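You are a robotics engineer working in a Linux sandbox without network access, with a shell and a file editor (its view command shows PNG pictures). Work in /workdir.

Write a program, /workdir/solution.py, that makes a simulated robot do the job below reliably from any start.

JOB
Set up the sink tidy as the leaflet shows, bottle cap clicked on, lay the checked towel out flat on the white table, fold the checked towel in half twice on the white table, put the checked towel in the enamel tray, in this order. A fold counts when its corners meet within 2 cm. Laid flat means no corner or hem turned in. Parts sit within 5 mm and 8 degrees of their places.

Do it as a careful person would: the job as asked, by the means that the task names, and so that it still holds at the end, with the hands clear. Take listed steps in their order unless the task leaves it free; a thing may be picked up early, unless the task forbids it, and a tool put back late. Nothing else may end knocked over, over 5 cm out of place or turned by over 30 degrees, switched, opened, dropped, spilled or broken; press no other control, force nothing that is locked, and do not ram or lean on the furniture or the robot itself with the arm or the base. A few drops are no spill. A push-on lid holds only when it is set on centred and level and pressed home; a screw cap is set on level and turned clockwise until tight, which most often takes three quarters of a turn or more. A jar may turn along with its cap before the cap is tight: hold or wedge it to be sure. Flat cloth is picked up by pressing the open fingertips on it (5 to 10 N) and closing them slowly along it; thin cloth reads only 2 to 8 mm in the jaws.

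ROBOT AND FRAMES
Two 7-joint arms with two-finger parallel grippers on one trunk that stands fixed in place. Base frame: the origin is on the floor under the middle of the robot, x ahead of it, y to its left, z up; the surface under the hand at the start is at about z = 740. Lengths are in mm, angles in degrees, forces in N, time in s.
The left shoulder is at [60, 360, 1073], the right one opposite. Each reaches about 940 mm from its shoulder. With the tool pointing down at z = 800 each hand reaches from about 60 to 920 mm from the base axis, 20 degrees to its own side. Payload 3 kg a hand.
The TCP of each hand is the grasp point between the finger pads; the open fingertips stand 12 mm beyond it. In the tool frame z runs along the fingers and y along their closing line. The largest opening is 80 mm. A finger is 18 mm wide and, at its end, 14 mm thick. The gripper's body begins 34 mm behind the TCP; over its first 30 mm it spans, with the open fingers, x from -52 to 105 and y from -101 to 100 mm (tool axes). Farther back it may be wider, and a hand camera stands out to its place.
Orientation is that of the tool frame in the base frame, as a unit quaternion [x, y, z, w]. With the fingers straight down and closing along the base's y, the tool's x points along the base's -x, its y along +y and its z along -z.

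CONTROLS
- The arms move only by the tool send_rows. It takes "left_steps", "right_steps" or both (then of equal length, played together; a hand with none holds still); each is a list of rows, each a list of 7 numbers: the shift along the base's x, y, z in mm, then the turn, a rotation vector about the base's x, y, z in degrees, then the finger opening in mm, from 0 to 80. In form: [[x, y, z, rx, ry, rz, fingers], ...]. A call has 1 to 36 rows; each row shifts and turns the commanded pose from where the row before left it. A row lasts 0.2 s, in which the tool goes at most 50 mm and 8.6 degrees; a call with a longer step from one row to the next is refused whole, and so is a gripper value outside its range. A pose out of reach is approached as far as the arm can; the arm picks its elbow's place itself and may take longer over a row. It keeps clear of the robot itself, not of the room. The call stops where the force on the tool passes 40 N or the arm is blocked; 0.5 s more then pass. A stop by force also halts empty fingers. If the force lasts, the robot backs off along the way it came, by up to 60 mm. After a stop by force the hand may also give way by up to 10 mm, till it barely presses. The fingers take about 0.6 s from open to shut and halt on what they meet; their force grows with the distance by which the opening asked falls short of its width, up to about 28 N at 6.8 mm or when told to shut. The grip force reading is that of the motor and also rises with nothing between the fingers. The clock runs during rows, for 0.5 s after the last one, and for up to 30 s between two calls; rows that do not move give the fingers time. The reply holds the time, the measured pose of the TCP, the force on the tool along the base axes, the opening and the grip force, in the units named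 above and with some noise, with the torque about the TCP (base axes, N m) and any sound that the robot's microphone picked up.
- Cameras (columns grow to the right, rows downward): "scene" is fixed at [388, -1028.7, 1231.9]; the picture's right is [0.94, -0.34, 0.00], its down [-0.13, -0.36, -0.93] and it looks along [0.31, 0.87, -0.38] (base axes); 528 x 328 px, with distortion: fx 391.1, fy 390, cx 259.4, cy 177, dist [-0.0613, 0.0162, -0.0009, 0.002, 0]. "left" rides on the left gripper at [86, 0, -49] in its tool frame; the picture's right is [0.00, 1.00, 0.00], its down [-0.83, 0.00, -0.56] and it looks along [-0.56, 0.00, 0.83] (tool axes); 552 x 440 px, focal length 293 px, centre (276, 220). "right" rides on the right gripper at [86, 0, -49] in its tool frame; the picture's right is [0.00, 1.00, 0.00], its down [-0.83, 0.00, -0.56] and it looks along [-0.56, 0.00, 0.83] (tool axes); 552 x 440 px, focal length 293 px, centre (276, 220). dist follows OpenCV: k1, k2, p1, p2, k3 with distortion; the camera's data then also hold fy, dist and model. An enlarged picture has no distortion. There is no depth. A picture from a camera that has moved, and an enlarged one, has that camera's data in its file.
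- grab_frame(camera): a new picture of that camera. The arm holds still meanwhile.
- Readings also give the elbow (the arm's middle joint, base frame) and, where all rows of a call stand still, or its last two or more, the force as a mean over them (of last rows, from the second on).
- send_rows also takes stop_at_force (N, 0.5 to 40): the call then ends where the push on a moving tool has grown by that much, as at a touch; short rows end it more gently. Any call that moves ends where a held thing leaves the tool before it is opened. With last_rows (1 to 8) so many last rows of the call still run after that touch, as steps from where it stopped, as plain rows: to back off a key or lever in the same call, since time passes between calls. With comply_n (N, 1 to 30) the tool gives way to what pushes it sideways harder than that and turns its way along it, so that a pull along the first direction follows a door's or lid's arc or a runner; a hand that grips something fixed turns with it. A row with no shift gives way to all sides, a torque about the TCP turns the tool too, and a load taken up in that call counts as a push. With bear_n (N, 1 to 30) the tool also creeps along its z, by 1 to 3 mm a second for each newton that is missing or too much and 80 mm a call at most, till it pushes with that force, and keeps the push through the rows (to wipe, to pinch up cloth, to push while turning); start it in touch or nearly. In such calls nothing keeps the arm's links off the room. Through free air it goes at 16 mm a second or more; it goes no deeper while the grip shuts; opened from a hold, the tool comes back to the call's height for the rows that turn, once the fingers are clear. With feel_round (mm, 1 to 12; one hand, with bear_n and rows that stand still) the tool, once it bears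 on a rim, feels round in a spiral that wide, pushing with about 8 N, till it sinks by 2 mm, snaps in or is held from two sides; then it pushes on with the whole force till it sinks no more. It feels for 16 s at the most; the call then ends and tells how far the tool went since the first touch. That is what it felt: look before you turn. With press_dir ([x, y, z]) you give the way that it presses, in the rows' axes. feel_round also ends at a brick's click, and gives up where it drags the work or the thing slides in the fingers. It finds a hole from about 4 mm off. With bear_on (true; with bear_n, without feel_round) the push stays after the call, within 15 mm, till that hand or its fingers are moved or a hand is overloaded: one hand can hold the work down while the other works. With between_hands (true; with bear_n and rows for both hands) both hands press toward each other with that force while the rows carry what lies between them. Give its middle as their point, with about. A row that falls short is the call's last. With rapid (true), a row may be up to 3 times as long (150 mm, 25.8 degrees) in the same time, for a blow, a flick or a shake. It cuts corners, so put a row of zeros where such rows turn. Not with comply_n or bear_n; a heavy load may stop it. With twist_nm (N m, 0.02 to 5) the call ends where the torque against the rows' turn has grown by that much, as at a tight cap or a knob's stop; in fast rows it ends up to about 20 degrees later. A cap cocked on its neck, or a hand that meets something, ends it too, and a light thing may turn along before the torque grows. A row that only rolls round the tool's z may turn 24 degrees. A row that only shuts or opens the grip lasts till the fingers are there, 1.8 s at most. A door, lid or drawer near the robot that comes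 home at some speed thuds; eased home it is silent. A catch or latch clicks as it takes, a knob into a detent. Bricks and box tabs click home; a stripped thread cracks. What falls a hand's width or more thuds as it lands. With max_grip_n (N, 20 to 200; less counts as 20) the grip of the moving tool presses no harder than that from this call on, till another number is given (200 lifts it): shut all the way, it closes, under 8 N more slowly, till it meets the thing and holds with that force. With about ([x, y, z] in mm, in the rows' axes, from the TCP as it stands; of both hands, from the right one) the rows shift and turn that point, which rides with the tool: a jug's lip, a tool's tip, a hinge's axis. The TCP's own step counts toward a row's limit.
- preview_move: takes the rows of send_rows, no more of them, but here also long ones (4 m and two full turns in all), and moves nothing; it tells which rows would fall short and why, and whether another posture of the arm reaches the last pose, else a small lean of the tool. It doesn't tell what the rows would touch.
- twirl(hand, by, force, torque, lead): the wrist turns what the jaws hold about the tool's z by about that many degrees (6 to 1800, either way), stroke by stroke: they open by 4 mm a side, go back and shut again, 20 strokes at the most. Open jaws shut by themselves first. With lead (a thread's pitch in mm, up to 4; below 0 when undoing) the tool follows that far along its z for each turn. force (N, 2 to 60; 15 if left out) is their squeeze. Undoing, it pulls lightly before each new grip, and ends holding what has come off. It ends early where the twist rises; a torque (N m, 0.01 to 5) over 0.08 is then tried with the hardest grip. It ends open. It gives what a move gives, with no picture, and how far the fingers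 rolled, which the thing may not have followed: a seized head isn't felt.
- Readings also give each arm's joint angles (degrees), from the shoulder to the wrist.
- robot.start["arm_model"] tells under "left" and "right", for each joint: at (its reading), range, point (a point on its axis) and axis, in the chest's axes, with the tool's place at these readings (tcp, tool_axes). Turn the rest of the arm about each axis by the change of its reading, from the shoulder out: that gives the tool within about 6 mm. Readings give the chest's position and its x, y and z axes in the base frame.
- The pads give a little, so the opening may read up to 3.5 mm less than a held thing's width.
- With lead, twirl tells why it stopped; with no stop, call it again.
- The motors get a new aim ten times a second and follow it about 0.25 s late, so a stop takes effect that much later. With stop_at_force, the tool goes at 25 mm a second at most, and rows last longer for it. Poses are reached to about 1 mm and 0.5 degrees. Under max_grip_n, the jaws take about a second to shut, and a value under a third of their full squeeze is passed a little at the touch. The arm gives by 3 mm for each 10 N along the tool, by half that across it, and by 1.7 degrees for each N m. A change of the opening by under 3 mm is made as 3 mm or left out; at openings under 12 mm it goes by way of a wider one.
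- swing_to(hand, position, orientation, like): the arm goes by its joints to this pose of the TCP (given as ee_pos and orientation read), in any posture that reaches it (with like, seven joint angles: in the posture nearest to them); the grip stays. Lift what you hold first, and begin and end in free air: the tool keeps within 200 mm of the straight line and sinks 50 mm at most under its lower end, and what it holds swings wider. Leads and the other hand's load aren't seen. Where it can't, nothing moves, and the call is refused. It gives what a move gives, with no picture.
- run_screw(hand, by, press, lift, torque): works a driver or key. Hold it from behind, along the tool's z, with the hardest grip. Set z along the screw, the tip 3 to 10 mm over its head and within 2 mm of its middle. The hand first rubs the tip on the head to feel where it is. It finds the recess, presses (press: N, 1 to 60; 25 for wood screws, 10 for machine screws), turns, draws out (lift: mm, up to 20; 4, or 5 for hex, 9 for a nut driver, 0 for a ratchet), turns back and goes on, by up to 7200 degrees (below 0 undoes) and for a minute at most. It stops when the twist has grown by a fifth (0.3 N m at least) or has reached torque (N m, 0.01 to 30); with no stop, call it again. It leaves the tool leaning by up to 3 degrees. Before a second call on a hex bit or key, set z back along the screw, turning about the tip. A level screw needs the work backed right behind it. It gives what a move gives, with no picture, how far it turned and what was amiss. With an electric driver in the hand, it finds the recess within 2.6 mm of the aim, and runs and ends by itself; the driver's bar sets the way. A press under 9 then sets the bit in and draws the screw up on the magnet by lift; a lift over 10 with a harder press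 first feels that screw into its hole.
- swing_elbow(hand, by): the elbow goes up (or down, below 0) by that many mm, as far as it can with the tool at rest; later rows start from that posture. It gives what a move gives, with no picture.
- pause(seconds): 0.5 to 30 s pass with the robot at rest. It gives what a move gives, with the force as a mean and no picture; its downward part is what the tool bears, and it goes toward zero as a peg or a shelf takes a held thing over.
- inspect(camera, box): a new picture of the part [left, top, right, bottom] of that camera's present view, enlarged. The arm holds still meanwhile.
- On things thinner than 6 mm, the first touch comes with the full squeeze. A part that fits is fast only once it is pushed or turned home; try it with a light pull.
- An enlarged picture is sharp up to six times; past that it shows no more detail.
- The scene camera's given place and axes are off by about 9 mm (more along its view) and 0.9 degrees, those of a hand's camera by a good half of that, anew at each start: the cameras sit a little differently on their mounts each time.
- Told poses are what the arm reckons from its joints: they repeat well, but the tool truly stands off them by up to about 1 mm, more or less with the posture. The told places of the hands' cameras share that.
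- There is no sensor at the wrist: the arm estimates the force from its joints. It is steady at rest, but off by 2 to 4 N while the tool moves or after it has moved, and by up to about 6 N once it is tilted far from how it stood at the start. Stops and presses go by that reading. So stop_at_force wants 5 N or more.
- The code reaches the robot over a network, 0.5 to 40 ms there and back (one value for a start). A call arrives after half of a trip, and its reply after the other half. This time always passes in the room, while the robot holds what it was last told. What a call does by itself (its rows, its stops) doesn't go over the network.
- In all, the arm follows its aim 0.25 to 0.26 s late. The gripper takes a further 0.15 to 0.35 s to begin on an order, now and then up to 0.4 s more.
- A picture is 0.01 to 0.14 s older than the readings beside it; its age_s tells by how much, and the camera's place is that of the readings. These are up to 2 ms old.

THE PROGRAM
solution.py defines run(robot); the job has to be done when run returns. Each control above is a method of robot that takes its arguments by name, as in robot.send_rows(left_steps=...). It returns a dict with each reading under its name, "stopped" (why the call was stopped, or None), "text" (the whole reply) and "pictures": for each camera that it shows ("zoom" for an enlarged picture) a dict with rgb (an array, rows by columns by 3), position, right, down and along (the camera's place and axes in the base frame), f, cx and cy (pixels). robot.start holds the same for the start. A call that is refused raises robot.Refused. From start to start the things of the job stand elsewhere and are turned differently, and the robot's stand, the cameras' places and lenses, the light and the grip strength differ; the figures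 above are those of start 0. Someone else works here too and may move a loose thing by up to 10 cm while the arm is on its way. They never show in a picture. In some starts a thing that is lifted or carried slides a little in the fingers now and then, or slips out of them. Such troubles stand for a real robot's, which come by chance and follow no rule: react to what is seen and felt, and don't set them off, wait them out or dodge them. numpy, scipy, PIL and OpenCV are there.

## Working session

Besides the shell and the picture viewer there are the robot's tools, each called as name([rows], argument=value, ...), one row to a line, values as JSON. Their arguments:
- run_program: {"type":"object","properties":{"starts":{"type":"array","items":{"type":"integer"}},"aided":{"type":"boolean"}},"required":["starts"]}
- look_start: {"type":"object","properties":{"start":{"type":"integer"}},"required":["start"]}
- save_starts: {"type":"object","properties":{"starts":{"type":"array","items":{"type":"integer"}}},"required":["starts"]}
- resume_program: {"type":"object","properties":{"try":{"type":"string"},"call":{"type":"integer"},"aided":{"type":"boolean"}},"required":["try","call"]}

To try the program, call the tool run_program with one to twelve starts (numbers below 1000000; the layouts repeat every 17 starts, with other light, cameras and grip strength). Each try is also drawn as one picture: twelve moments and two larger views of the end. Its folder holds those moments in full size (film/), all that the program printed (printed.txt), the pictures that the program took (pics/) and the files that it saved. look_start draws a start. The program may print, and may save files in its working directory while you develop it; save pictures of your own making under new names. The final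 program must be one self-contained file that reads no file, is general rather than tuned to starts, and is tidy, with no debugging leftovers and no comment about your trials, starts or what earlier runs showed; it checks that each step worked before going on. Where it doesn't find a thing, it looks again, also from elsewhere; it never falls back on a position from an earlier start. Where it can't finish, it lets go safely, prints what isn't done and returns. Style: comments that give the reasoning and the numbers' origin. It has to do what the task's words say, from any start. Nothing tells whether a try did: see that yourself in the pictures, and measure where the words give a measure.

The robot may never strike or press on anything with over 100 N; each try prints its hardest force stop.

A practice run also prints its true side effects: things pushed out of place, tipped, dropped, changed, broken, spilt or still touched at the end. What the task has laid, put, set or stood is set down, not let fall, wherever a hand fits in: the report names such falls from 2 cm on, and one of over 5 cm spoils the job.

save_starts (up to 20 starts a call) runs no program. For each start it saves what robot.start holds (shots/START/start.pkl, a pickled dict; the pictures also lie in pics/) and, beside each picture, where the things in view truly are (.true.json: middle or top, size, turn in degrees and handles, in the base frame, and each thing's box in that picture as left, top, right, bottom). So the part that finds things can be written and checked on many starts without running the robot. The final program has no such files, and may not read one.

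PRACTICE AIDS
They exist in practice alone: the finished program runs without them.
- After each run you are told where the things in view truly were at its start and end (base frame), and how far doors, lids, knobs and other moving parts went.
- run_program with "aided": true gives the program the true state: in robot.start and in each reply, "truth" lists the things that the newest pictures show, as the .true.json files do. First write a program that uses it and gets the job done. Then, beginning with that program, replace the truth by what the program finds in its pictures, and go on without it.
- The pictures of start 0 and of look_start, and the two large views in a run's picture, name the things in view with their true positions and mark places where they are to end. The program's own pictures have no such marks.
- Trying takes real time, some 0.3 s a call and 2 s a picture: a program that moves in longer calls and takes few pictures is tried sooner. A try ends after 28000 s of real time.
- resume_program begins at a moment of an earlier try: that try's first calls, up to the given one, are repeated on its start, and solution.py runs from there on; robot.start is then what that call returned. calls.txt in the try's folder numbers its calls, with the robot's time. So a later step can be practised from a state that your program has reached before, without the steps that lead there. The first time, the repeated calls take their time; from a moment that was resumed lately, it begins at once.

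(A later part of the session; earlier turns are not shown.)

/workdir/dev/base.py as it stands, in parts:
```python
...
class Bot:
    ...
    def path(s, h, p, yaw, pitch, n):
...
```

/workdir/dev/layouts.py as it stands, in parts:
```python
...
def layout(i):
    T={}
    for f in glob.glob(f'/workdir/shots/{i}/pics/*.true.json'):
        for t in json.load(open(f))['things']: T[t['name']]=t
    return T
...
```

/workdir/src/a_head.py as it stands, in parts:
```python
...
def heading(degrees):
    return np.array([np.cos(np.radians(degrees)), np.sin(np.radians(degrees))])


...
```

```bash
cd /workdir; cat > dev/clear.py <<'E'
import sys,pickle; sys.path.insert(0,'/workdir/dev')
from layouts import *
def boxd(p,c,yaw,x0,x1,y):  # distance of point p from body box; tool x = -heading(yaw)
    a=np.radians(yaw); d=np.array(p[:2])-c[:2]; tx=-(d@[np.cos(a),np.sin(a)]); ty=d@[-np.sin(a),np.cos(a)]
    e=np.array([max(x0-tx,tx-x1),abs(ty)-y]); return np.linalg.norm(np.maximum(e,0))+min(e.max(),0)
for i in range(17):
    T=layout(i); s=pickle.load(open(f'/workdir/shots/{i}/start.pkl','rb'))
    P=lambda n:np.array(T[n]['centre'][:2]); a=T['sink tidy']['yaw']; R=np.array([[np.cos(np.radians(a)),-np.sin(np.radians(a))],[np.sin(np.radians(a)),np.cos(np.radians(a))]])
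    seat=lambda x,y:P('sink tidy')+R@[x,y]
    tall=[(P('pot brush'),16),(P('soap bottle'),27)]
    cl=lambda c,yaw,obs:min(boxd(p,c,yaw,-52,105,101)-r for p,r in obs)
    sy=T['dish sponge']['yaw']
    sp=[(round(cl(P('dish sponge'),sy+k,tall)),round(cl(seat(0,36),a+k,tall))) for k in (0,180)]
    cup=max(cl(P('brush cup'),y,tall) for y in range(0,360,10)); cup2=max(cl(seat(-39,-16),a+90+k+y,tall) for y in range(-30,31,10) for k in (0,180))
    full=[(seat(-39,-16),27),(seat(39,-16),27),(seat(-30,36),15),(seat(30,36),15)]
    cap=max(cl(P('bottle cap'),y,full) for y in range(0,360,10))
    N=['dish sponge','brush cup','pot brush','soap bottle','bottle cap']
    print(i,sp,round(cup),round(cup2),round(cap),'min gap',round(min(np.linalg.norm(P(x)-P(y)) for x in N for y in N if x<y)),'reach',round(max(np.linalg.norm(P(x)-(60,-360)) for x in N)),round(min(np.linalg.norm(P(x)-(60,-360)) for x in N)),np.round(s['right_ee_pos']),np.round(s['left_ee_pos']))
E
python3 dev/clear.py; python3 - <<'E'
import cv2,numpy as np
a=cv2.imread('/workdir/shots/12/pics/000_scene.png')[0:130,60:300]; b=cv2.imread('/workdir/shots/0/pics/000_scene.png')[20:150,70:310]
cv2.imwrite('/workdir/tmp/a.png',cv2.resize(np.hstack([a,b]),None,fx=3,fy=3,interpolation=cv2.INTER_CUBIC))
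E
```

```text
0 [(69, -47), (69, 5)] 224 61 22 min gap 80 reach 641 385 [ 630. -230. 1002.] [483. 237. 993.]
1 [(-25, 36), (28, 36)] 230 65 38 min gap 109 reach 759 417 [ 499. -205. 1085.] [ 496.  244. 1030.]
2 [(-11, 68), (-39, 68)] 36 78 140 min gap 89 reach 738 401 [ 503. -204. 1045.] [ 496.  210. 1032.]
3 [(68, -28), (68, -28)] 88 73 251 min gap 114 reach 755 409 [ 470. -220. 1088.] [ 581.  169. 1017.]
4 [(14, 45), (67, 2)] 202 49 115 min gap 104 reach 726 391 [ 541. -341. 1010.] [566. 192. 997.]
5 [(15, 34), (10, 84)] 72 48 121 min gap 112 reach 695 288 [ 535. -240. 1070.] [ 526.  210. 1039.]
6 [(55, 61), (26, 29)] 101 85 113 min gap 100 reach 620 260 [ 625. -249. 1052.] [ 514.  188. 1037.]
7 [(81, 70), (80, 70)] 88 76 132 min gap 114 reach 683 404 [ 457. -281. 1094.] [ 582.  141. 1002.]
8 [(103, 50), (152, 50)] 144 20 141 min gap 90 reach 809 414 [ 514. -316. 1075.] [ 626.  118. 1055.]
9 [(-19, 68), (-19, 68)] 152 65 251 min gap 98 reach 651 296 [ 598. -256. 1036.] [ 677.  164. 1075.]
10 [(112, 38), (64, 91)] 288 3 126 min gap 70 reach 792 511 [ 608. -326. 1077.] [623. 235. 989.]
11 [(81, 23), (131, 23)] 119 42 21 min gap 80 reach 573 385 [ 546. -361. 1011.] [ 527.  109. 1091.]
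12 [(-15, 90), (-15, 46)] 45 107 93 min gap 96 reach 565 349 [ 511. -375. 1075.] [ 551.  177. 1061.]
13 [(14, 35), (65, 86)] 212 46 31 min gap 137 reach 507 240 [ 478. -210. 1003.] [ 584.  236. 1012.]
14 [(160, 7), (107, 56)] 29 -1 88 min gap 98 reach 606 386 [ 500. -304. 1002.] [ 406.   58. 1071.]
15 [(-7, 115), (-23, 111)] 162 218 153 min gap 87 reach 714 432 [ 593. -365. 1065.] [ 626.  207. 1034.]
16 [(-49, 39), (0, 92)] 74 13 129 min gap 82 reach 556 344 [ 570. -328. 1043.] [545. 194. 993.]
```

View /workdir/tmp/a.png

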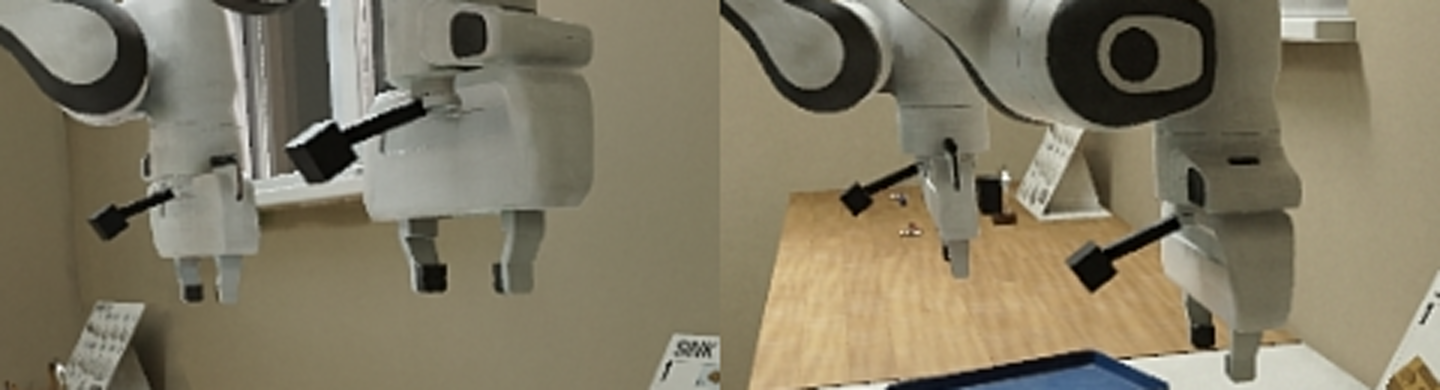

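```bash
cd /workdir; ls; ls src dev; cat src/a_head.py src/b_rig.py src/z_dbg.py; cat dev/mk.sh dev/pk.py
```

```text
__pycache__
dev
pics
runs
shots
solution.py
src
start0
tmp
dev:
base.py
clear.py
e1.py
e2.py
e3.py
e4.py
e5.py
e6.py
e7.py
e8.py
e9.py
f1.py
f2.py
f3.py
f4.py
last.sh
layouts.py
mk.sh
mont.py
pk.py

src:
a_head.py
b_rig.py
z_dbg.py
import cv2
import numpy as np
from scipy import ndimage
from scipy.optimize import least_squares
from scipy.spatial.transform import Rotation

TABLE = 740.0
HANDS = ('left', 'right')
SHOULDER = {'left': np.array([60.0, 360.0]), 'right': np.array([60.0, -360.0])}
FINGERS_DOWN = Rotation.from_quat([0, 1, 0, 0])


class GiveUp(Exception):
    """A step could not be done."""


def heading(degrees):
    return np.array([np.cos(np.radians(degrees)), np.sin(np.radians(degrees))])


def bearing(vector):
    return np.degrees(np.arctan2(vector[1], vector[0]))


def wrap(angle, middle=0.0, period=360.0):
    """The angle, changed by whole periods to lie nearest to middle."""
    return (angle - middle + period / 2) % period - period / 2 + middle


def unit(vector):
    return vector / np.linalg.norm(vector)


def pose(xy, z, yaw, pitch=0.0, roll=0.0):
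    return np.array([xy[0], xy[1], z, yaw, pitch, roll], float)


def attitude(at):
    return Rotation.from_euler('ZYX', at[3:], degrees=True) * FINGERS_DOWN


class Rig:
    """The robot, with the newest readings and the pose each hand was last told."""

    def __init__(self, robot):
        self.robot = robot
        self.state = dict(robot.start)
        self.aim = {hand: self.measured(hand) for hand in HANDS}
        self.grip = {hand: min(80.0, self.width(hand)) for hand in HANDS}

    def call(self, name, **arguments):
        reply = getattr(self.robot, name)(**arguments)
        self.state.update(reply)
        return reply

    def measured(self, hand):
        at = np.array(self.state[hand + '_ee_pos'], float)
        turn = Rotation.from_quat(self.state[hand + '_orientation']) * FINGERS_DOWN.inv()
        yaw, pitch, roll = turn.as_euler('ZYX', degrees=True)
        return pose(at, at[2], wrap(yaw, middle_yaw(hand, at)), pitch, roll)

    def force(self, hand):
        return np.array(self.state[hand + '_wrist_force'], float)

    def width(self, hand):
        return self.state[hand + '_grip_width']

    def rows(self, legs):
        """Rows along straight legs; a leg is a dict of goals by hand, with its step in mm a row."""
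        hands = [hand for hand in HANDS if any(hand in leg for leg in legs)]
        at = {hand: self.aim[hand] for hand in hands}
        rows = {hand: [] for hand in hands}
        for leg in legs:
            way = {hand: leg.get(hand, at[hand]) - at[hand] for hand in hands}
            count = max(max(np.linalg.norm(w[:3]) / leg.get('step', 45), np.abs(w[3:]).sum() / 8.2, 1)
                        for w in way.values())
            count = int(np.ceil(count))
            for hand in hands:
                for _ in range(count):
                    goal = at[hand] + way[hand] / count
                    turn = (attitude(goal) * attitude(at[hand]).inv()).as_rotvec(degrees=True)
                    rows[hand].append([float(v) for v in (*(goal - at[hand])[:3], *turn, self.grip[hand])])
                    at[hand] = goal
        return rows, at

    def move(self, *legs, **options):
        """Runs the legs; returns why the motion was stopped, or None."""
        rows, goals = self.rows(legs)
        stopped = None
        for first in range(0, len(next(iter(rows.values()))), 36):
            steps = {hand + '_steps': rows[hand][first:first + 36] for hand in rows}
            reply = self.call('send_rows', **steps, **options)
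            stopped = reply['stopped']
            if 'short' in reply['text']: log('   SHORT', [l[:200] for l in reply['text'].split('\n') if 'short' in l])
            if stopped:
                log('   STOP', stopped[:90])
                break
        for hand, goal in goals.items():
            reached = np.linalg.norm(self.measured(hand)[:3] - goal[:3]) < 6
            self.aim[hand] = goal if reached and not stopped else self.measured(hand)
        return stopped

    def go(self, hand, goal, step=45, **options):
        return self.move({hand: goal, 'step': step}, **options)

    def shift(self, hands, by, step=45, **options):
        leg = {hand: self.aim[hand] + np.r_[by, 0, 0, 0] for hand in hands}
        return self.move({**leg, 'step': step}, **options)

    def jaws(self, hands, openings, **options):
        """One row for each opening, with the hands at rest."""
        steps = {hand + '_steps': [[0.0] * 6 + [float(w)] for w in openings] for hand in hands}
        self.grip.update({hand: float(openings[-1]) for hand in hands})
        return self.call('send_rows', **steps, **options)['stopped']


def middle_yaw(hand, xy):
    """The yaw at the middle of the last joint's range (-209 to 119 degrees)."""
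    return bearing(xy[:2] - SHOULDER[hand]) + (45 if hand == 'right' else -45)


import pickle
def log(*a):
    with open('log.txt', 'a') as f: print(*a, file=f)
class Dbg:
    n = 0
def snap(rig, cam, name=''):
    rep = rig.call('grab_frame', camera=cam)
    Dbg.n += 1
    if name: pickle.dump({'pic': rep['pictures'][cam], 'truth': rep.get('truth'), 'state': {k: v for k, v in rig.state.items() if k not in ('pictures', 'arm_model')}}, open(f'{Dbg.n:03d}_{name}.pkl', 'wb'))
    return rep['pictures'][cam]
TRUTH = {}
def truth(rig):
    TRUTH.update({t['name']: t for t in rig.state.get('truth') or []})
    return TRUTH
def tw(rig, tag=''):
    t = truth(rig)['checked towel']
    log(f"  [{rig.state['time_s']:.0f}] towel {tag}", np.array(t['own_corners']).astype(int).tolist(), t['top_z'], t['lies_open'])
    return np.array(t['own_corners'])
def say(rig, tag, hands=HANDS):
    log(f"[{rig.state['time_s']:.0f}] {tag}:", '; '.join(f"{h[0]} p={rig.measured(h)[:3].round(1).tolist()} F={rig.force(h).tolist()} w={rig.width(h)}" for h in hands))
def rect(c, s, yaw):
    u, v = heading(yaw), heading(yaw + 90)
    return np.array([np.array(c[:2]) + i * s[0] / 2 * u + j * s[1] / 2 * v for i, j in ((-1, -1), (1, -1), (1, 1), (-1, 1))])
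def pinch(rig, goals, opening=40, press=7.0):
    hands = list(goals)
    for h in hands: rig.grip[h] = opening
    at = lambda z: {h: np.r_[goals[h][:2], z, goals[h][3:]] for h in hands}
    rig.move(at(810), {**at(785), 'step': 13})
    zero = {h: rig.force(h)[2] for h in hands}
    rig.move({**at(759), 'step': 13})
    ws = list(np.linspace(opening, 0, 11)[1:])
    for again in range(3):
        done = set(); log = []
        for k in range(8):
            lack = {h: press - (rig.force(h)[2] - zero[h]) for h in hands}; log.append([round(float(press - v), 1) for v in lack.values()])
            done |= {h for h in hands if lack[h] < 0.5}
            if len(done) == len(hands): break
            rig.move({h: rig.aim[h] - np.r_[0, 0, np.clip((lack[h] + 1) / 3.3, 0.7, 2.2), 0, 0, 0] for h in hands if h not in done})
        st = rig.jaws(hands, ws)
        log('   pinch', log, [(rig.measured(h)[2].item(), rig.width(h)) for h in hands], (st or '')[:70])
        if not st: break
        for h in hands: rig.aim[h] = rig.measured(h); rig.grip[h] = max(0, min(rig.width(k) for k in hands) - 3)
        ws = [w for w in ws if w < rig.grip[hands[0]]] or [0]
    rig.grip.update({h: 0 for h in hands})
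def held(rig, hands):
    w = [rig.width(h) for h in hands]; log('   held', w)
    if min(w) < 0.8:
        for h in hands: snap(rig, h, 'miss')
        raise GiveUp('miss')
def overview(rig, x, y, name):
    rig.grip['left'] = 80
    rig.move({'left': pose((max(x - 150, 420), y), 1100, -180, 34 if x > 570 else 20), 'right': pose((450, -380), 1050, 90)})
    snap(rig, 'left', name)
    return tw(rig, name)
def near_far(c):
    c = c[:, :2]; o = np.argsort(c[:, 0]); n = c[o[:2]]; f = c[o[2:]]
    n = n[np.argsort(n[:, 1])]; f = f[np.argsort(f[:, 1])]
    return n[0], f[0], f[1], n[1]
#!/bin/bash
cd /workdir; cat src/a_head.py src/b_rig.py src/z_dbg.py dev/$1.py > solution.py; python3 -m py_compile solution.py; date
import sys,glob,pickle,cv2,numpy as np,os
# usage: pk.py cols scale glob...
cols=int(sys.argv[1]); sc=float(sys.argv[2]); ims=[]
for g in sys.argv[3:]:
  for f in sorted(glob.glob(g)):
    im=pickle.load(open(f,'rb'))['pic']['rgb'][:,:,::-1] if f.endswith('pkl') else cv2.imread(f)
    c=np.zeros((440,552,3),np.uint8); h,w=min(440,im.shape[0]),min(552,im.shape[1]); c[:h,:w]=im[:h,:w]
    c=cv2.resize(c,None,fx=sc,fy=sc,interpolation=cv2.INTER_AREA if sc<1 else cv2.INTER_CUBIC)
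    cv2.putText(c,f.split('/')[1][4:]+' '+os.path.basename(f)[:-4],(5,14),0,0.45,(0,255,255),1); ims.append(c)
while len(ims)%cols: ims.append(ims[0]*0)
cv2.imwrite('tmp/a.png',np.vstack([np.hstack(ims[i:i+cols]) for i in range(0,len(ims),cols)]))
```

```bash
cd /workdir; cat dev/f2.py; cat dev/e3.py; cat dev/clear.py; cat dev/layouts.py
```

```text
def run(robot):
    try: run2(robot)
    except GiveUp as e: print('GAVE UP', e)
def frame(c):
    nr, fr, fl, nl = near_far(c)
    u = unit(fr + fl - nr - nl); v = np.array([-u[1], u[0]])
    return nr, fr, fl, nl, u, v, bearing(u)
def run2(robot):
    rig = Rig(robot); T = truth(rig)
    front = T['white table']['top'][0] - 365
    rig.move({'left': pose((560, 330), 1100, 0, 25), 'right': pose((560, -300), 1100, 0, 25)})
    snap(rig, 'left', 'survey'); truth(rig); snap(rig, 'right', 'survey'); truth(rig)
    left = max(rect(T[n]['centre'], T[n]['size'], T[n]['yaw'])[:, 1].max() for n in ('sink tidy', 'dish sponge', 'brush cup', 'pot brush', 'soap bottle', 'bottle cap'))
    yc = left + 345
    t = T['enamel tray']; c = np.array(t['centre'][:2]); a = t['yaw']; V = VARIANT.get(int(c[0]), 0)
    need = yc + 280 - rect(c, t['size'], a)[:, 1].min()
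    print('front', front, 'yc', round(yc), 'slide', round(need), 'variant', V)
    if need > 0:
        p = c + 116 * heading(a); rig.grip['left'] = 30
        rig.move({'left': pose(p, 860, a + 90)}, {'left': pose(p, 763, a + 90), 'step': 25})
        rig.jaws(['left'], [0]); rig.shift(['left'], (0, need, 0), 25)
        rig.jaws(['left'], [30]); rig.shift(['left'], (0, 0, 150))
    c = np.array(T['checked towel']['corners']).mean(0)
    c = overview(rig, c[0], c[1], 'pleated')
    nr, fr, fl, nl, u, v, a = frame(c)
    over = max(np.linalg.norm(fr - 27 * u - SHOULDER['right']), np.linalg.norm(fl - 27 * u - SHOULDER['left'])) - 780
    if over > 0:
        print('drag', over)
        G = {'left': pose((nr + nl) / 2 + 60 * u, 880, a - 90)}
        rig.move(G); pinch(rig, G); rig.shift(['left'], (0, 0, 15)); rig.shift(['left'], (-over * 1.2 - 15, 0, 0), 15); rig.jaws(['left'], [40]); rig.shift(['left'], (0, 0, 150))
        c = overview(rig, c.mean(0)[0] - over, c.mean(0)[1], 'pleated')
    def two(x, z, half, step, lean=0):
        return {'left': pose((x, yc + half), z, -90, 0, lean), 'right': pose((x, yc - half), z, 90, 0, -lean), 'step': step}
    def stretch(x, z, lean=0):
        st = rig.move(two(x, z, 244, 5, lean), stop_at_force=8); say(rig, 'stretched')
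        return (rig.measured('left')[1] - rig.measured('right')[1]) / 2 - (8 if st else 3)
    for k in range(3):
        nr, fr, fl, nl, u, v, a = frame(c)
        if k % 2 == 0: G = {'left': pose(fl - 27 * u - 9 * v, 880, a - 90), 'right': pose(fr - 27 * u + 9 * v, 880, a + 90)}
        else: G = {'left': pose(nl + 27 * u - 9 * v, 880, a - 90), 'right': pose(nr + 27 * u + 9 * v, 880, a + 90)}
        half = max(170, np.linalg.norm(G['left'][:2] - G['right'][:2]) / 2 - 10)
        rig.move(G); snap(rig, 'left', 'corner'); snap(rig, 'right', 'corner')
        pinch(rig, G)
        if k % 2 == 0:
            rig.shift(HANDS, (-20, 0, 60), 20); held(rig, HANDS)
            rig.move(two(front + 120, 1080, half, 30), two(front - 15, 1120, half, 25))
            half = stretch(front - 15, 1120)
            rig.move(two(front - 15, 1020, half, 25), two(front + 200, 790, half, 25), two(front + 325, 770, half, 20), two(front + 333, 757, half, 8))
        else:
            rig.shift(HANDS, (20, 0, 60), 20); held(rig, HANDS)
            rig.move(two(front + 200, 1130, half, 30, 20), two(front + 380, 1130, half, 30, 35))
            half = stretch(front + 380, 1130, 35)
            rig.move(two(front + 330, 1080, half, 25, 30), two(front + 80, 800, half, 25), two(front + 40, 770, half, 15), two(front + 35, 757, half, 8))
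        rig.jaws(HANDS, [20, 40]); rig.shift(HANDS, (0, 0, 120))
        c = overview(rig, front + 185, yc, 'pass')
        if T['checked towel']['lies_open'] > 0.96 and c[:, 2].max() < 747: break
    nr, fr, fl, nl, u, v, a = frame(c)
    def gap(c): return [round(float(np.linalg.norm(c[i] - c[j]))) for i, j in ((0, 1), (3, 2), (0, 3), (1, 2))]
    if V % 2 == 0:
        G = {'left': pose((nl + fl) / 2 - 12 * v, 880, a - 90), 'right': pose((nr + fr) / 2 + 12 * v, 880, a + 90)}
        half = np.linalg.norm(G['left'][:2] - G['right'][:2]) / 2 + 2
        rig.move(G); pinch(rig, G); rig.shift(HANDS, (0, 0, 40), 20); held(rig, HANDS)
        x = G['left'][0]
        rig.move(two(x, 960, half, 20), two(front + 30, 960, half, 20)); print('   hang', gap(tw(rig)))
        rig.move(two(front + 50, 920, half, 15), two(front + 190, 785, half, 15), two(front + 225, 759, half, 10))
    else:
        G = {'left': pose(fl - 25 * u - 12 * v, 880, a - 90), 'right': pose(fr - 25 * u + 12 * v, 880, a + 90)}
        E = {'left': pose(nl + 12 * u - 12 * v, 880, a - 90), 'right': pose(nr + 12 * u + 12 * v, 880, a + 90)}
        rig.move(G); pinch(rig, G); rig.shift(HANDS, (-10, 0, 30), 15); held(rig, HANDS)
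        def mix(s, z, lean, step): return {**{h: np.r_[(G[h] + s * (E[h] - G[h]))[:2], z, G[h][3], 0, lean * (1 if h == 'left' else -1)] for h in HANDS}, 'step': step}
        rig.move(mix(0.25, 850, 10, 20), mix(0.5, 885, 25, 20), mix(0.8, 830, 40, 20), mix(1, 775, 45, 12)); snap(rig, 'left', 'fold')
    rig.jaws(HANDS, [15, 36]); rig.shift(HANDS, (0, 0, 120))
    c = overview(rig, front + 185, yc, 'fold1'); print('FOLD1', gap(c))
    ends = near_far(c); o = np.argsort(c[:, 1]); r, l = c[o[:2], :2].mean(0), c[o[2:], :2].mean(0)
    v = unit(l - r); u = np.array([v[1], -v[0]]); a = bearing(u)
    r, l = r + 86 * u, l + 86 * u
    H = ['left']
    if V // 2 == 0:
        p = (r + l) / 2; G = {'left': pose(p, 880, a - 180)}
        rig.move(G); pinch(rig, G); rig.shift(H, (0, 0, 40), 20); held(rig, H)
        at = lambda s, z, step: {'left': pose(p + s * v, z, a - 180), 'step': step}
        rig.move(at(0, 1040, 20), at(-130, 1040, 20)); print('   hang', gap(tw(rig))); snap(rig, 'scene')
        rig.move(at(-110, 1000, 15), at(110, 790, 15), at(150, 763, 10))
    else:
        p = r + 25 * v; q = l - 12 * v; G = {'left': pose(p, 880, a - 180)}
        rig.move(G); pinch(rig, G); rig.shift(H, (0, 10, 30), 15); held(rig, H)
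        at = lambda s, z, lean, step: {'left': pose(p + s * (q - p), z, a - 180, 0, lean), 'step': step}
        rig.move(at(0.25, 880, 10, 20), at(0.5, 950, 25, 20), at(0.8, 860, 40, 20), at(1, 778, 45, 12)); snap(rig, 'left', 'fold')
    rig.jaws(H, [15, 36]); rig.shift(H, (0, 0, 120))
    c = overview(rig, front + 185, yc, 'fold2'); print('FOLD2', gap(c))
VARIANT = {580: 0, 650: 1, 685: 3, 478: 3, 630: 0, 690: 1, 564: 2}
def run(robot):
    b = Bot(robot); h = 'right'
    def look(name, p, yaw, pitch):
        b.go(h, p, yaw, pitch); b.snap(h, name)
    look('o1', [640, -330, 1100], 0, 34)
    T = b.truth()
    t = T['sink tidy']; c = np.array(t['centre']); a = t['yaw']
    wrap = lambda y: (y + 100) % 360 - 100
    web = c + rz(a) @ [0, -16, 0]
    gy = (a + 90 + 30) % 180 - 30
    b.go(h, [*web[:2], 900], gy, g=45, fine=True); b.snap(h, 'web')
    b.go(h, [*web[:2], 768], gy); b.grip_to(h, 0); b.say('web', h)
    b.go(h, [*web[:2], 900], gy); b.snap(h, 'web2'); print(b.truth().get('sink tidy')); b.say('up', h)
    b.go(h, [680, -520, 900], gy + 80)
    b.go(h, [680, -520, 775]); print(b.truth().get('sink tidy'))
    b.go(h, [680, -520, 760], stop_at_force=6, step=4); b.say('down', h)
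    b.grip_to(h, 45); b.go(h, [680, -520, 900])
    look('o2', [660, -400, 1100], 0, 34)
    T = b.truth(); t = T['sink tidy']; c = np.array(t['centre']); a = t['yaw']; print(t)
    def part(name, seat, zg, w, gy, dy, depth, **kw):
        p = np.array(T[name]['centre'])[:2]
        b.go(h, [*p, 930], gy, g=w, fine=True); b.snap(h, name + '_a')
        b.go(h, [*p, zg], gy, fine=True); b.snap(h, name + '_b')
        b.grip_to(h, 0); b.say(name, h)
        b.go(h, [*p, zg + 130], gy); b.snap(h, name + '_c'); print(b.truth().get(name)); b.say('up', h)
        q = (c + rz(a) @ [*seat, 0])[:2]
        b.go(h, [*q, zg + 130], gy + dy)
        b.go(h, [*q, zg + depth + 6], gy + dy, fine=True); b.snap(h, name + '_d'); print(b.truth().get(name), q)
        b.go(h, [*q, zg], gy + dy, stop_at_force=8, step=4); b.say('in', h); print(b.truth().get(name))
        return q
    def leave(w):
        b.grip_to(h, w); b.go(h, [*b.pos(h)[:2], 950])
    sy = (T['dish sponge']['yaw'] + 30) % 180 - 30
    d = wrap(sy + a - T['dish sponge']['yaw']) - sy
    part('dish sponge', (0, 36), 792, 45, sy, d, 32); leave(40)
    part('brush cup', (-39, -16), 800, 76, (a + 90) % 180, 0, 32); leave(64)
    part('pot brush', (-39, -16), 828, 60, (a + 90) % 180, 0, 76); leave(45)
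    d = (a - T['soap bottle']['yaw'] + 180) % 360 - 180
    part('soap bottle', (39, -16), 850, 50, 60 - d / 2, d, 32); leave(45)
    look('o3', [660, -400, 1100], 0, 34); print(b.truth())
    # tray
    b.go('left', [600, 300, 1050], 0, 34); b.snap('left', 'tray')
    t = b.truth()['enamel tray']; c = np.array(t['centre']); a = t['yaw']
    p = c + rz(a) @ [116, 0, 0]
    b.go('left', [*p[:2], 800], a + 90, g=30); b.go('left', [*p[:2], 763]); b.grip_to('left', 0); b.say('tray', 'left')
    b.go('left', [p[0], p[1] + 150, 763], step=15); b.say('tray', 'left'); b.grip_to('left', 30)
    b.go('left', [600, 400, 1050], 0, 34); b.snap('left', 'tray2'); print(b.truth())
import sys,pickle; sys.path.insert(0,'/workdir/dev')
from layouts import *
def boxd(p,c,yaw,x0,x1,y):  # distance of point p from body box; tool x = -heading(yaw)
    a=np.radians(yaw); d=np.array(p[:2])-c[:2]; tx=-(d@[np.cos(a),np.sin(a)]); ty=d@[-np.sin(a),np.cos(a)]
    e=np.array([max(x0-tx,tx-x1),abs(ty)-y]); return np.linalg.norm(np.maximum(e,0))+min(e.max(),0)
for i in range(17):
    T=layout(i); s=pickle.load(open(f'/workdir/shots/{i}/start.pkl','rb'))
    P=lambda n:np.array(T[n]['centre'][:2]); a=T['sink tidy']['yaw']; R=np.array([[np.cos(np.radians(a)),-np.sin(np.radians(a))],[np.sin(np.radians(a)),np.cos(np.radians(a))]])
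    seat=lambda x,y:P('sink tidy')+R@[x,y]
    tall=[(P('pot brush'),16),(P('soap bottle'),27)]
    cl=lambda c,yaw,obs:min(boxd(p,c,yaw,-52,105,101)-r for p,r in obs)
    sy=T['dish sponge']['yaw']
    sp=[(round(cl(P('dish sponge'),sy+k,tall)),round(cl(seat(0,36),a+k,tall))) for k in (0,180)]
    cup=max(cl(P('brush cup'),y,tall) for y in range(0,360,10)); cup2=max(cl(seat(-39,-16),a+90+k+y,tall) for y in range(-30,31,10) for k in (0,180))
    full=[(seat(-39,-16),27),(seat(39,-16),27),(seat(-30,36),15),(seat(30,36),15)]
    cap=max(cl(P('bottle cap'),y,full) for y in range(0,360,10))
    N=['dish sponge','brush cup','pot brush','soap bottle','bottle cap']
    print(i,sp,round(cup),round(cup2),round(cap),'min gap',round(min(np.linalg.norm(P(x)-P(y)) for x in N for y in N if x<y)),'reach',round(max(np.linalg.norm(P(x)-(60,-360)) for x in N)),round(min(np.linalg.norm(P(x)-(60,-360)) for x in N)),np.round(s['right_ee_pos']),np.round(s['left_ee_pos']))
import json,glob,numpy as np,cv2
def layout(i):
    T={}
    for f in glob.glob(f'/workdir/shots/{i}/pics/*.true.json'):
        for t in json.load(open(f))['things']: T[t['name']]=t
    return T
def rect(c,s,yaw):
    a=np.radians(yaw); u=np.array([np.cos(a),np.sin(a)]); v=np.array([-u[1],u[0]])
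    return np.array([np.array(c[:2])+i*s[0]/2*u+j*s[1]/2*v for i,j in((-1,-1),(1,-1),(1,1),(-1,1))])
def sep(A,B):
    best=-1e9
    for P in (A,B):
        for k in range(2):
            e=P[k+1]-P[k]; n=np.array([-e[1],e[0]])/np.linalg.norm(e)
            a=A@n;b=B@n; best=max(best,a.min()-b.max(),b.min()-a.max())
    return best
if __name__=='__main__':
    ims=[]
    for i in range(17):
        T=layout(i); im=np.full((330,440,3),255,np.uint8)
        px=lambda P:np.int32(np.c_[(720-P[:,1])/3.1,(1220-P[:,0])/3.1])
        obs=[]
        for n,t in T.items():
            if 'own_corners' in t: cv2.polylines(im,[px(np.array(t['own_corners'])[:,:2])],True,(0,0,255)); continue
            if n=='towel tray' and 'enamel tray' in T: continue
            P=rect(t.get('centre',t.get('top')),t['size'],t['yaw'])
            big=n in('sink tidy','sink tidy leaflet','enamel tray','towel tray')
            cv2.polylines(im,[px(P)],True,(0,0,0) if big else (180,180,180))
            if big: obs.append(P)
            if n=='white table': x0=P[:,0].min()
        out=[]
        for name,angs,col in(('y',range(60,121,5),(0,160,0)),('x',range(-30,31,5),(255,0,0))):
            best=(-1e9,)
            for a in angs:
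                for x in range(450,800,10):
                    for y in range(-100,300,10):
                        P=rect((x,y),(500,330),a)
                        s=min([sep(P,o) for o in obs]+[P[:,0].min()-x0, 960-np.linalg.norm(P,axis=1).max()+20])
                        if s>best[0]: best=(s,x,y,a,P)
            out.append((name,round(best[0]),*best[1:4])); cv2.polylines(im,[px(best[4])],True,col,2)
        print(i,x0,out,[ (T[k].get('centre'),T[k]['yaw']) for k in T if 'leaflet' in k], len(obs))
        cv2.putText(im,str(i),(5,25),0,0.8,(0,0,0),2); ims.append(im)
    ims+= [ims[0]*0+255]*3
    cv2.imwrite('/workdir/tmp/a.png',np.vstack([np.hstack(ims[r*4:r*4+4]) for r in range(5)]))
```

View /workdir/start0/pics/000_scene.png

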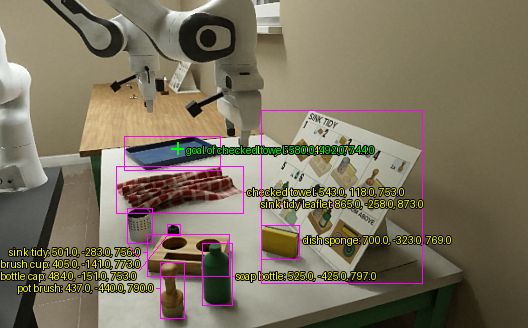

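```bash
cd /workdir; python3 dev/pk.py 4 0.75 'runs/005_start3/*.pkl'; ls runs/005_start3/*.pkl | wc -l; python3 -c "
import sys; sys.path.insert(0,'dev')
from layouts import *
for i in range(17):
    T=layout(i)
    print(i,'front',T['white table']['top'][0]-365,'tidy',np.round(T['sink tidy']['centre'][:2]),T['sink tidy']['yaw'],'tray',np.round(T['enamel tray']['centre'][:2]),T['enamel tray']['yaw'],'towel',np.array(T['checked towel']['corners']).mean(0).round(), 'leaf',[np.round(T[k]['centre'][:2]) for k in T if 'leaflet' in k])
print(json.dumps(T)[:3500])
"
```

```text
23
0 front 310.0 tidy [ 501. -283.] 154.0 tray [580. 492.] -73.0 towel [544. 117. 744.] leaf [array([ 865., -258.])]
1 front 410.0 tidy [ 646. -353.] 104.0 tray [650. 488.] -78.0 towel [659. 129. 745.] leaf []Traceback (most recent call last):
  File "<string>", line 6, in <module>
    print(i,'front',T['white table']['top'][0]-365,'tidy',np.round(T['sink tidy']['centre'][:2]),T['sink tidy']['yaw'],'tray',np.round(T['enamel tray']['centre'][:2]),T['enamel tray']['yaw'],'towel',np.array(T['checked towel']['corners']).mean(0).round(), 'leaf',[np.round(T[k]['centre'][:2]) for k in T if 'leaflet' in k])
                                                                                                                                       ~^^^^^^^^^^^^^^^
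KeyError: 'enamel tray'
```

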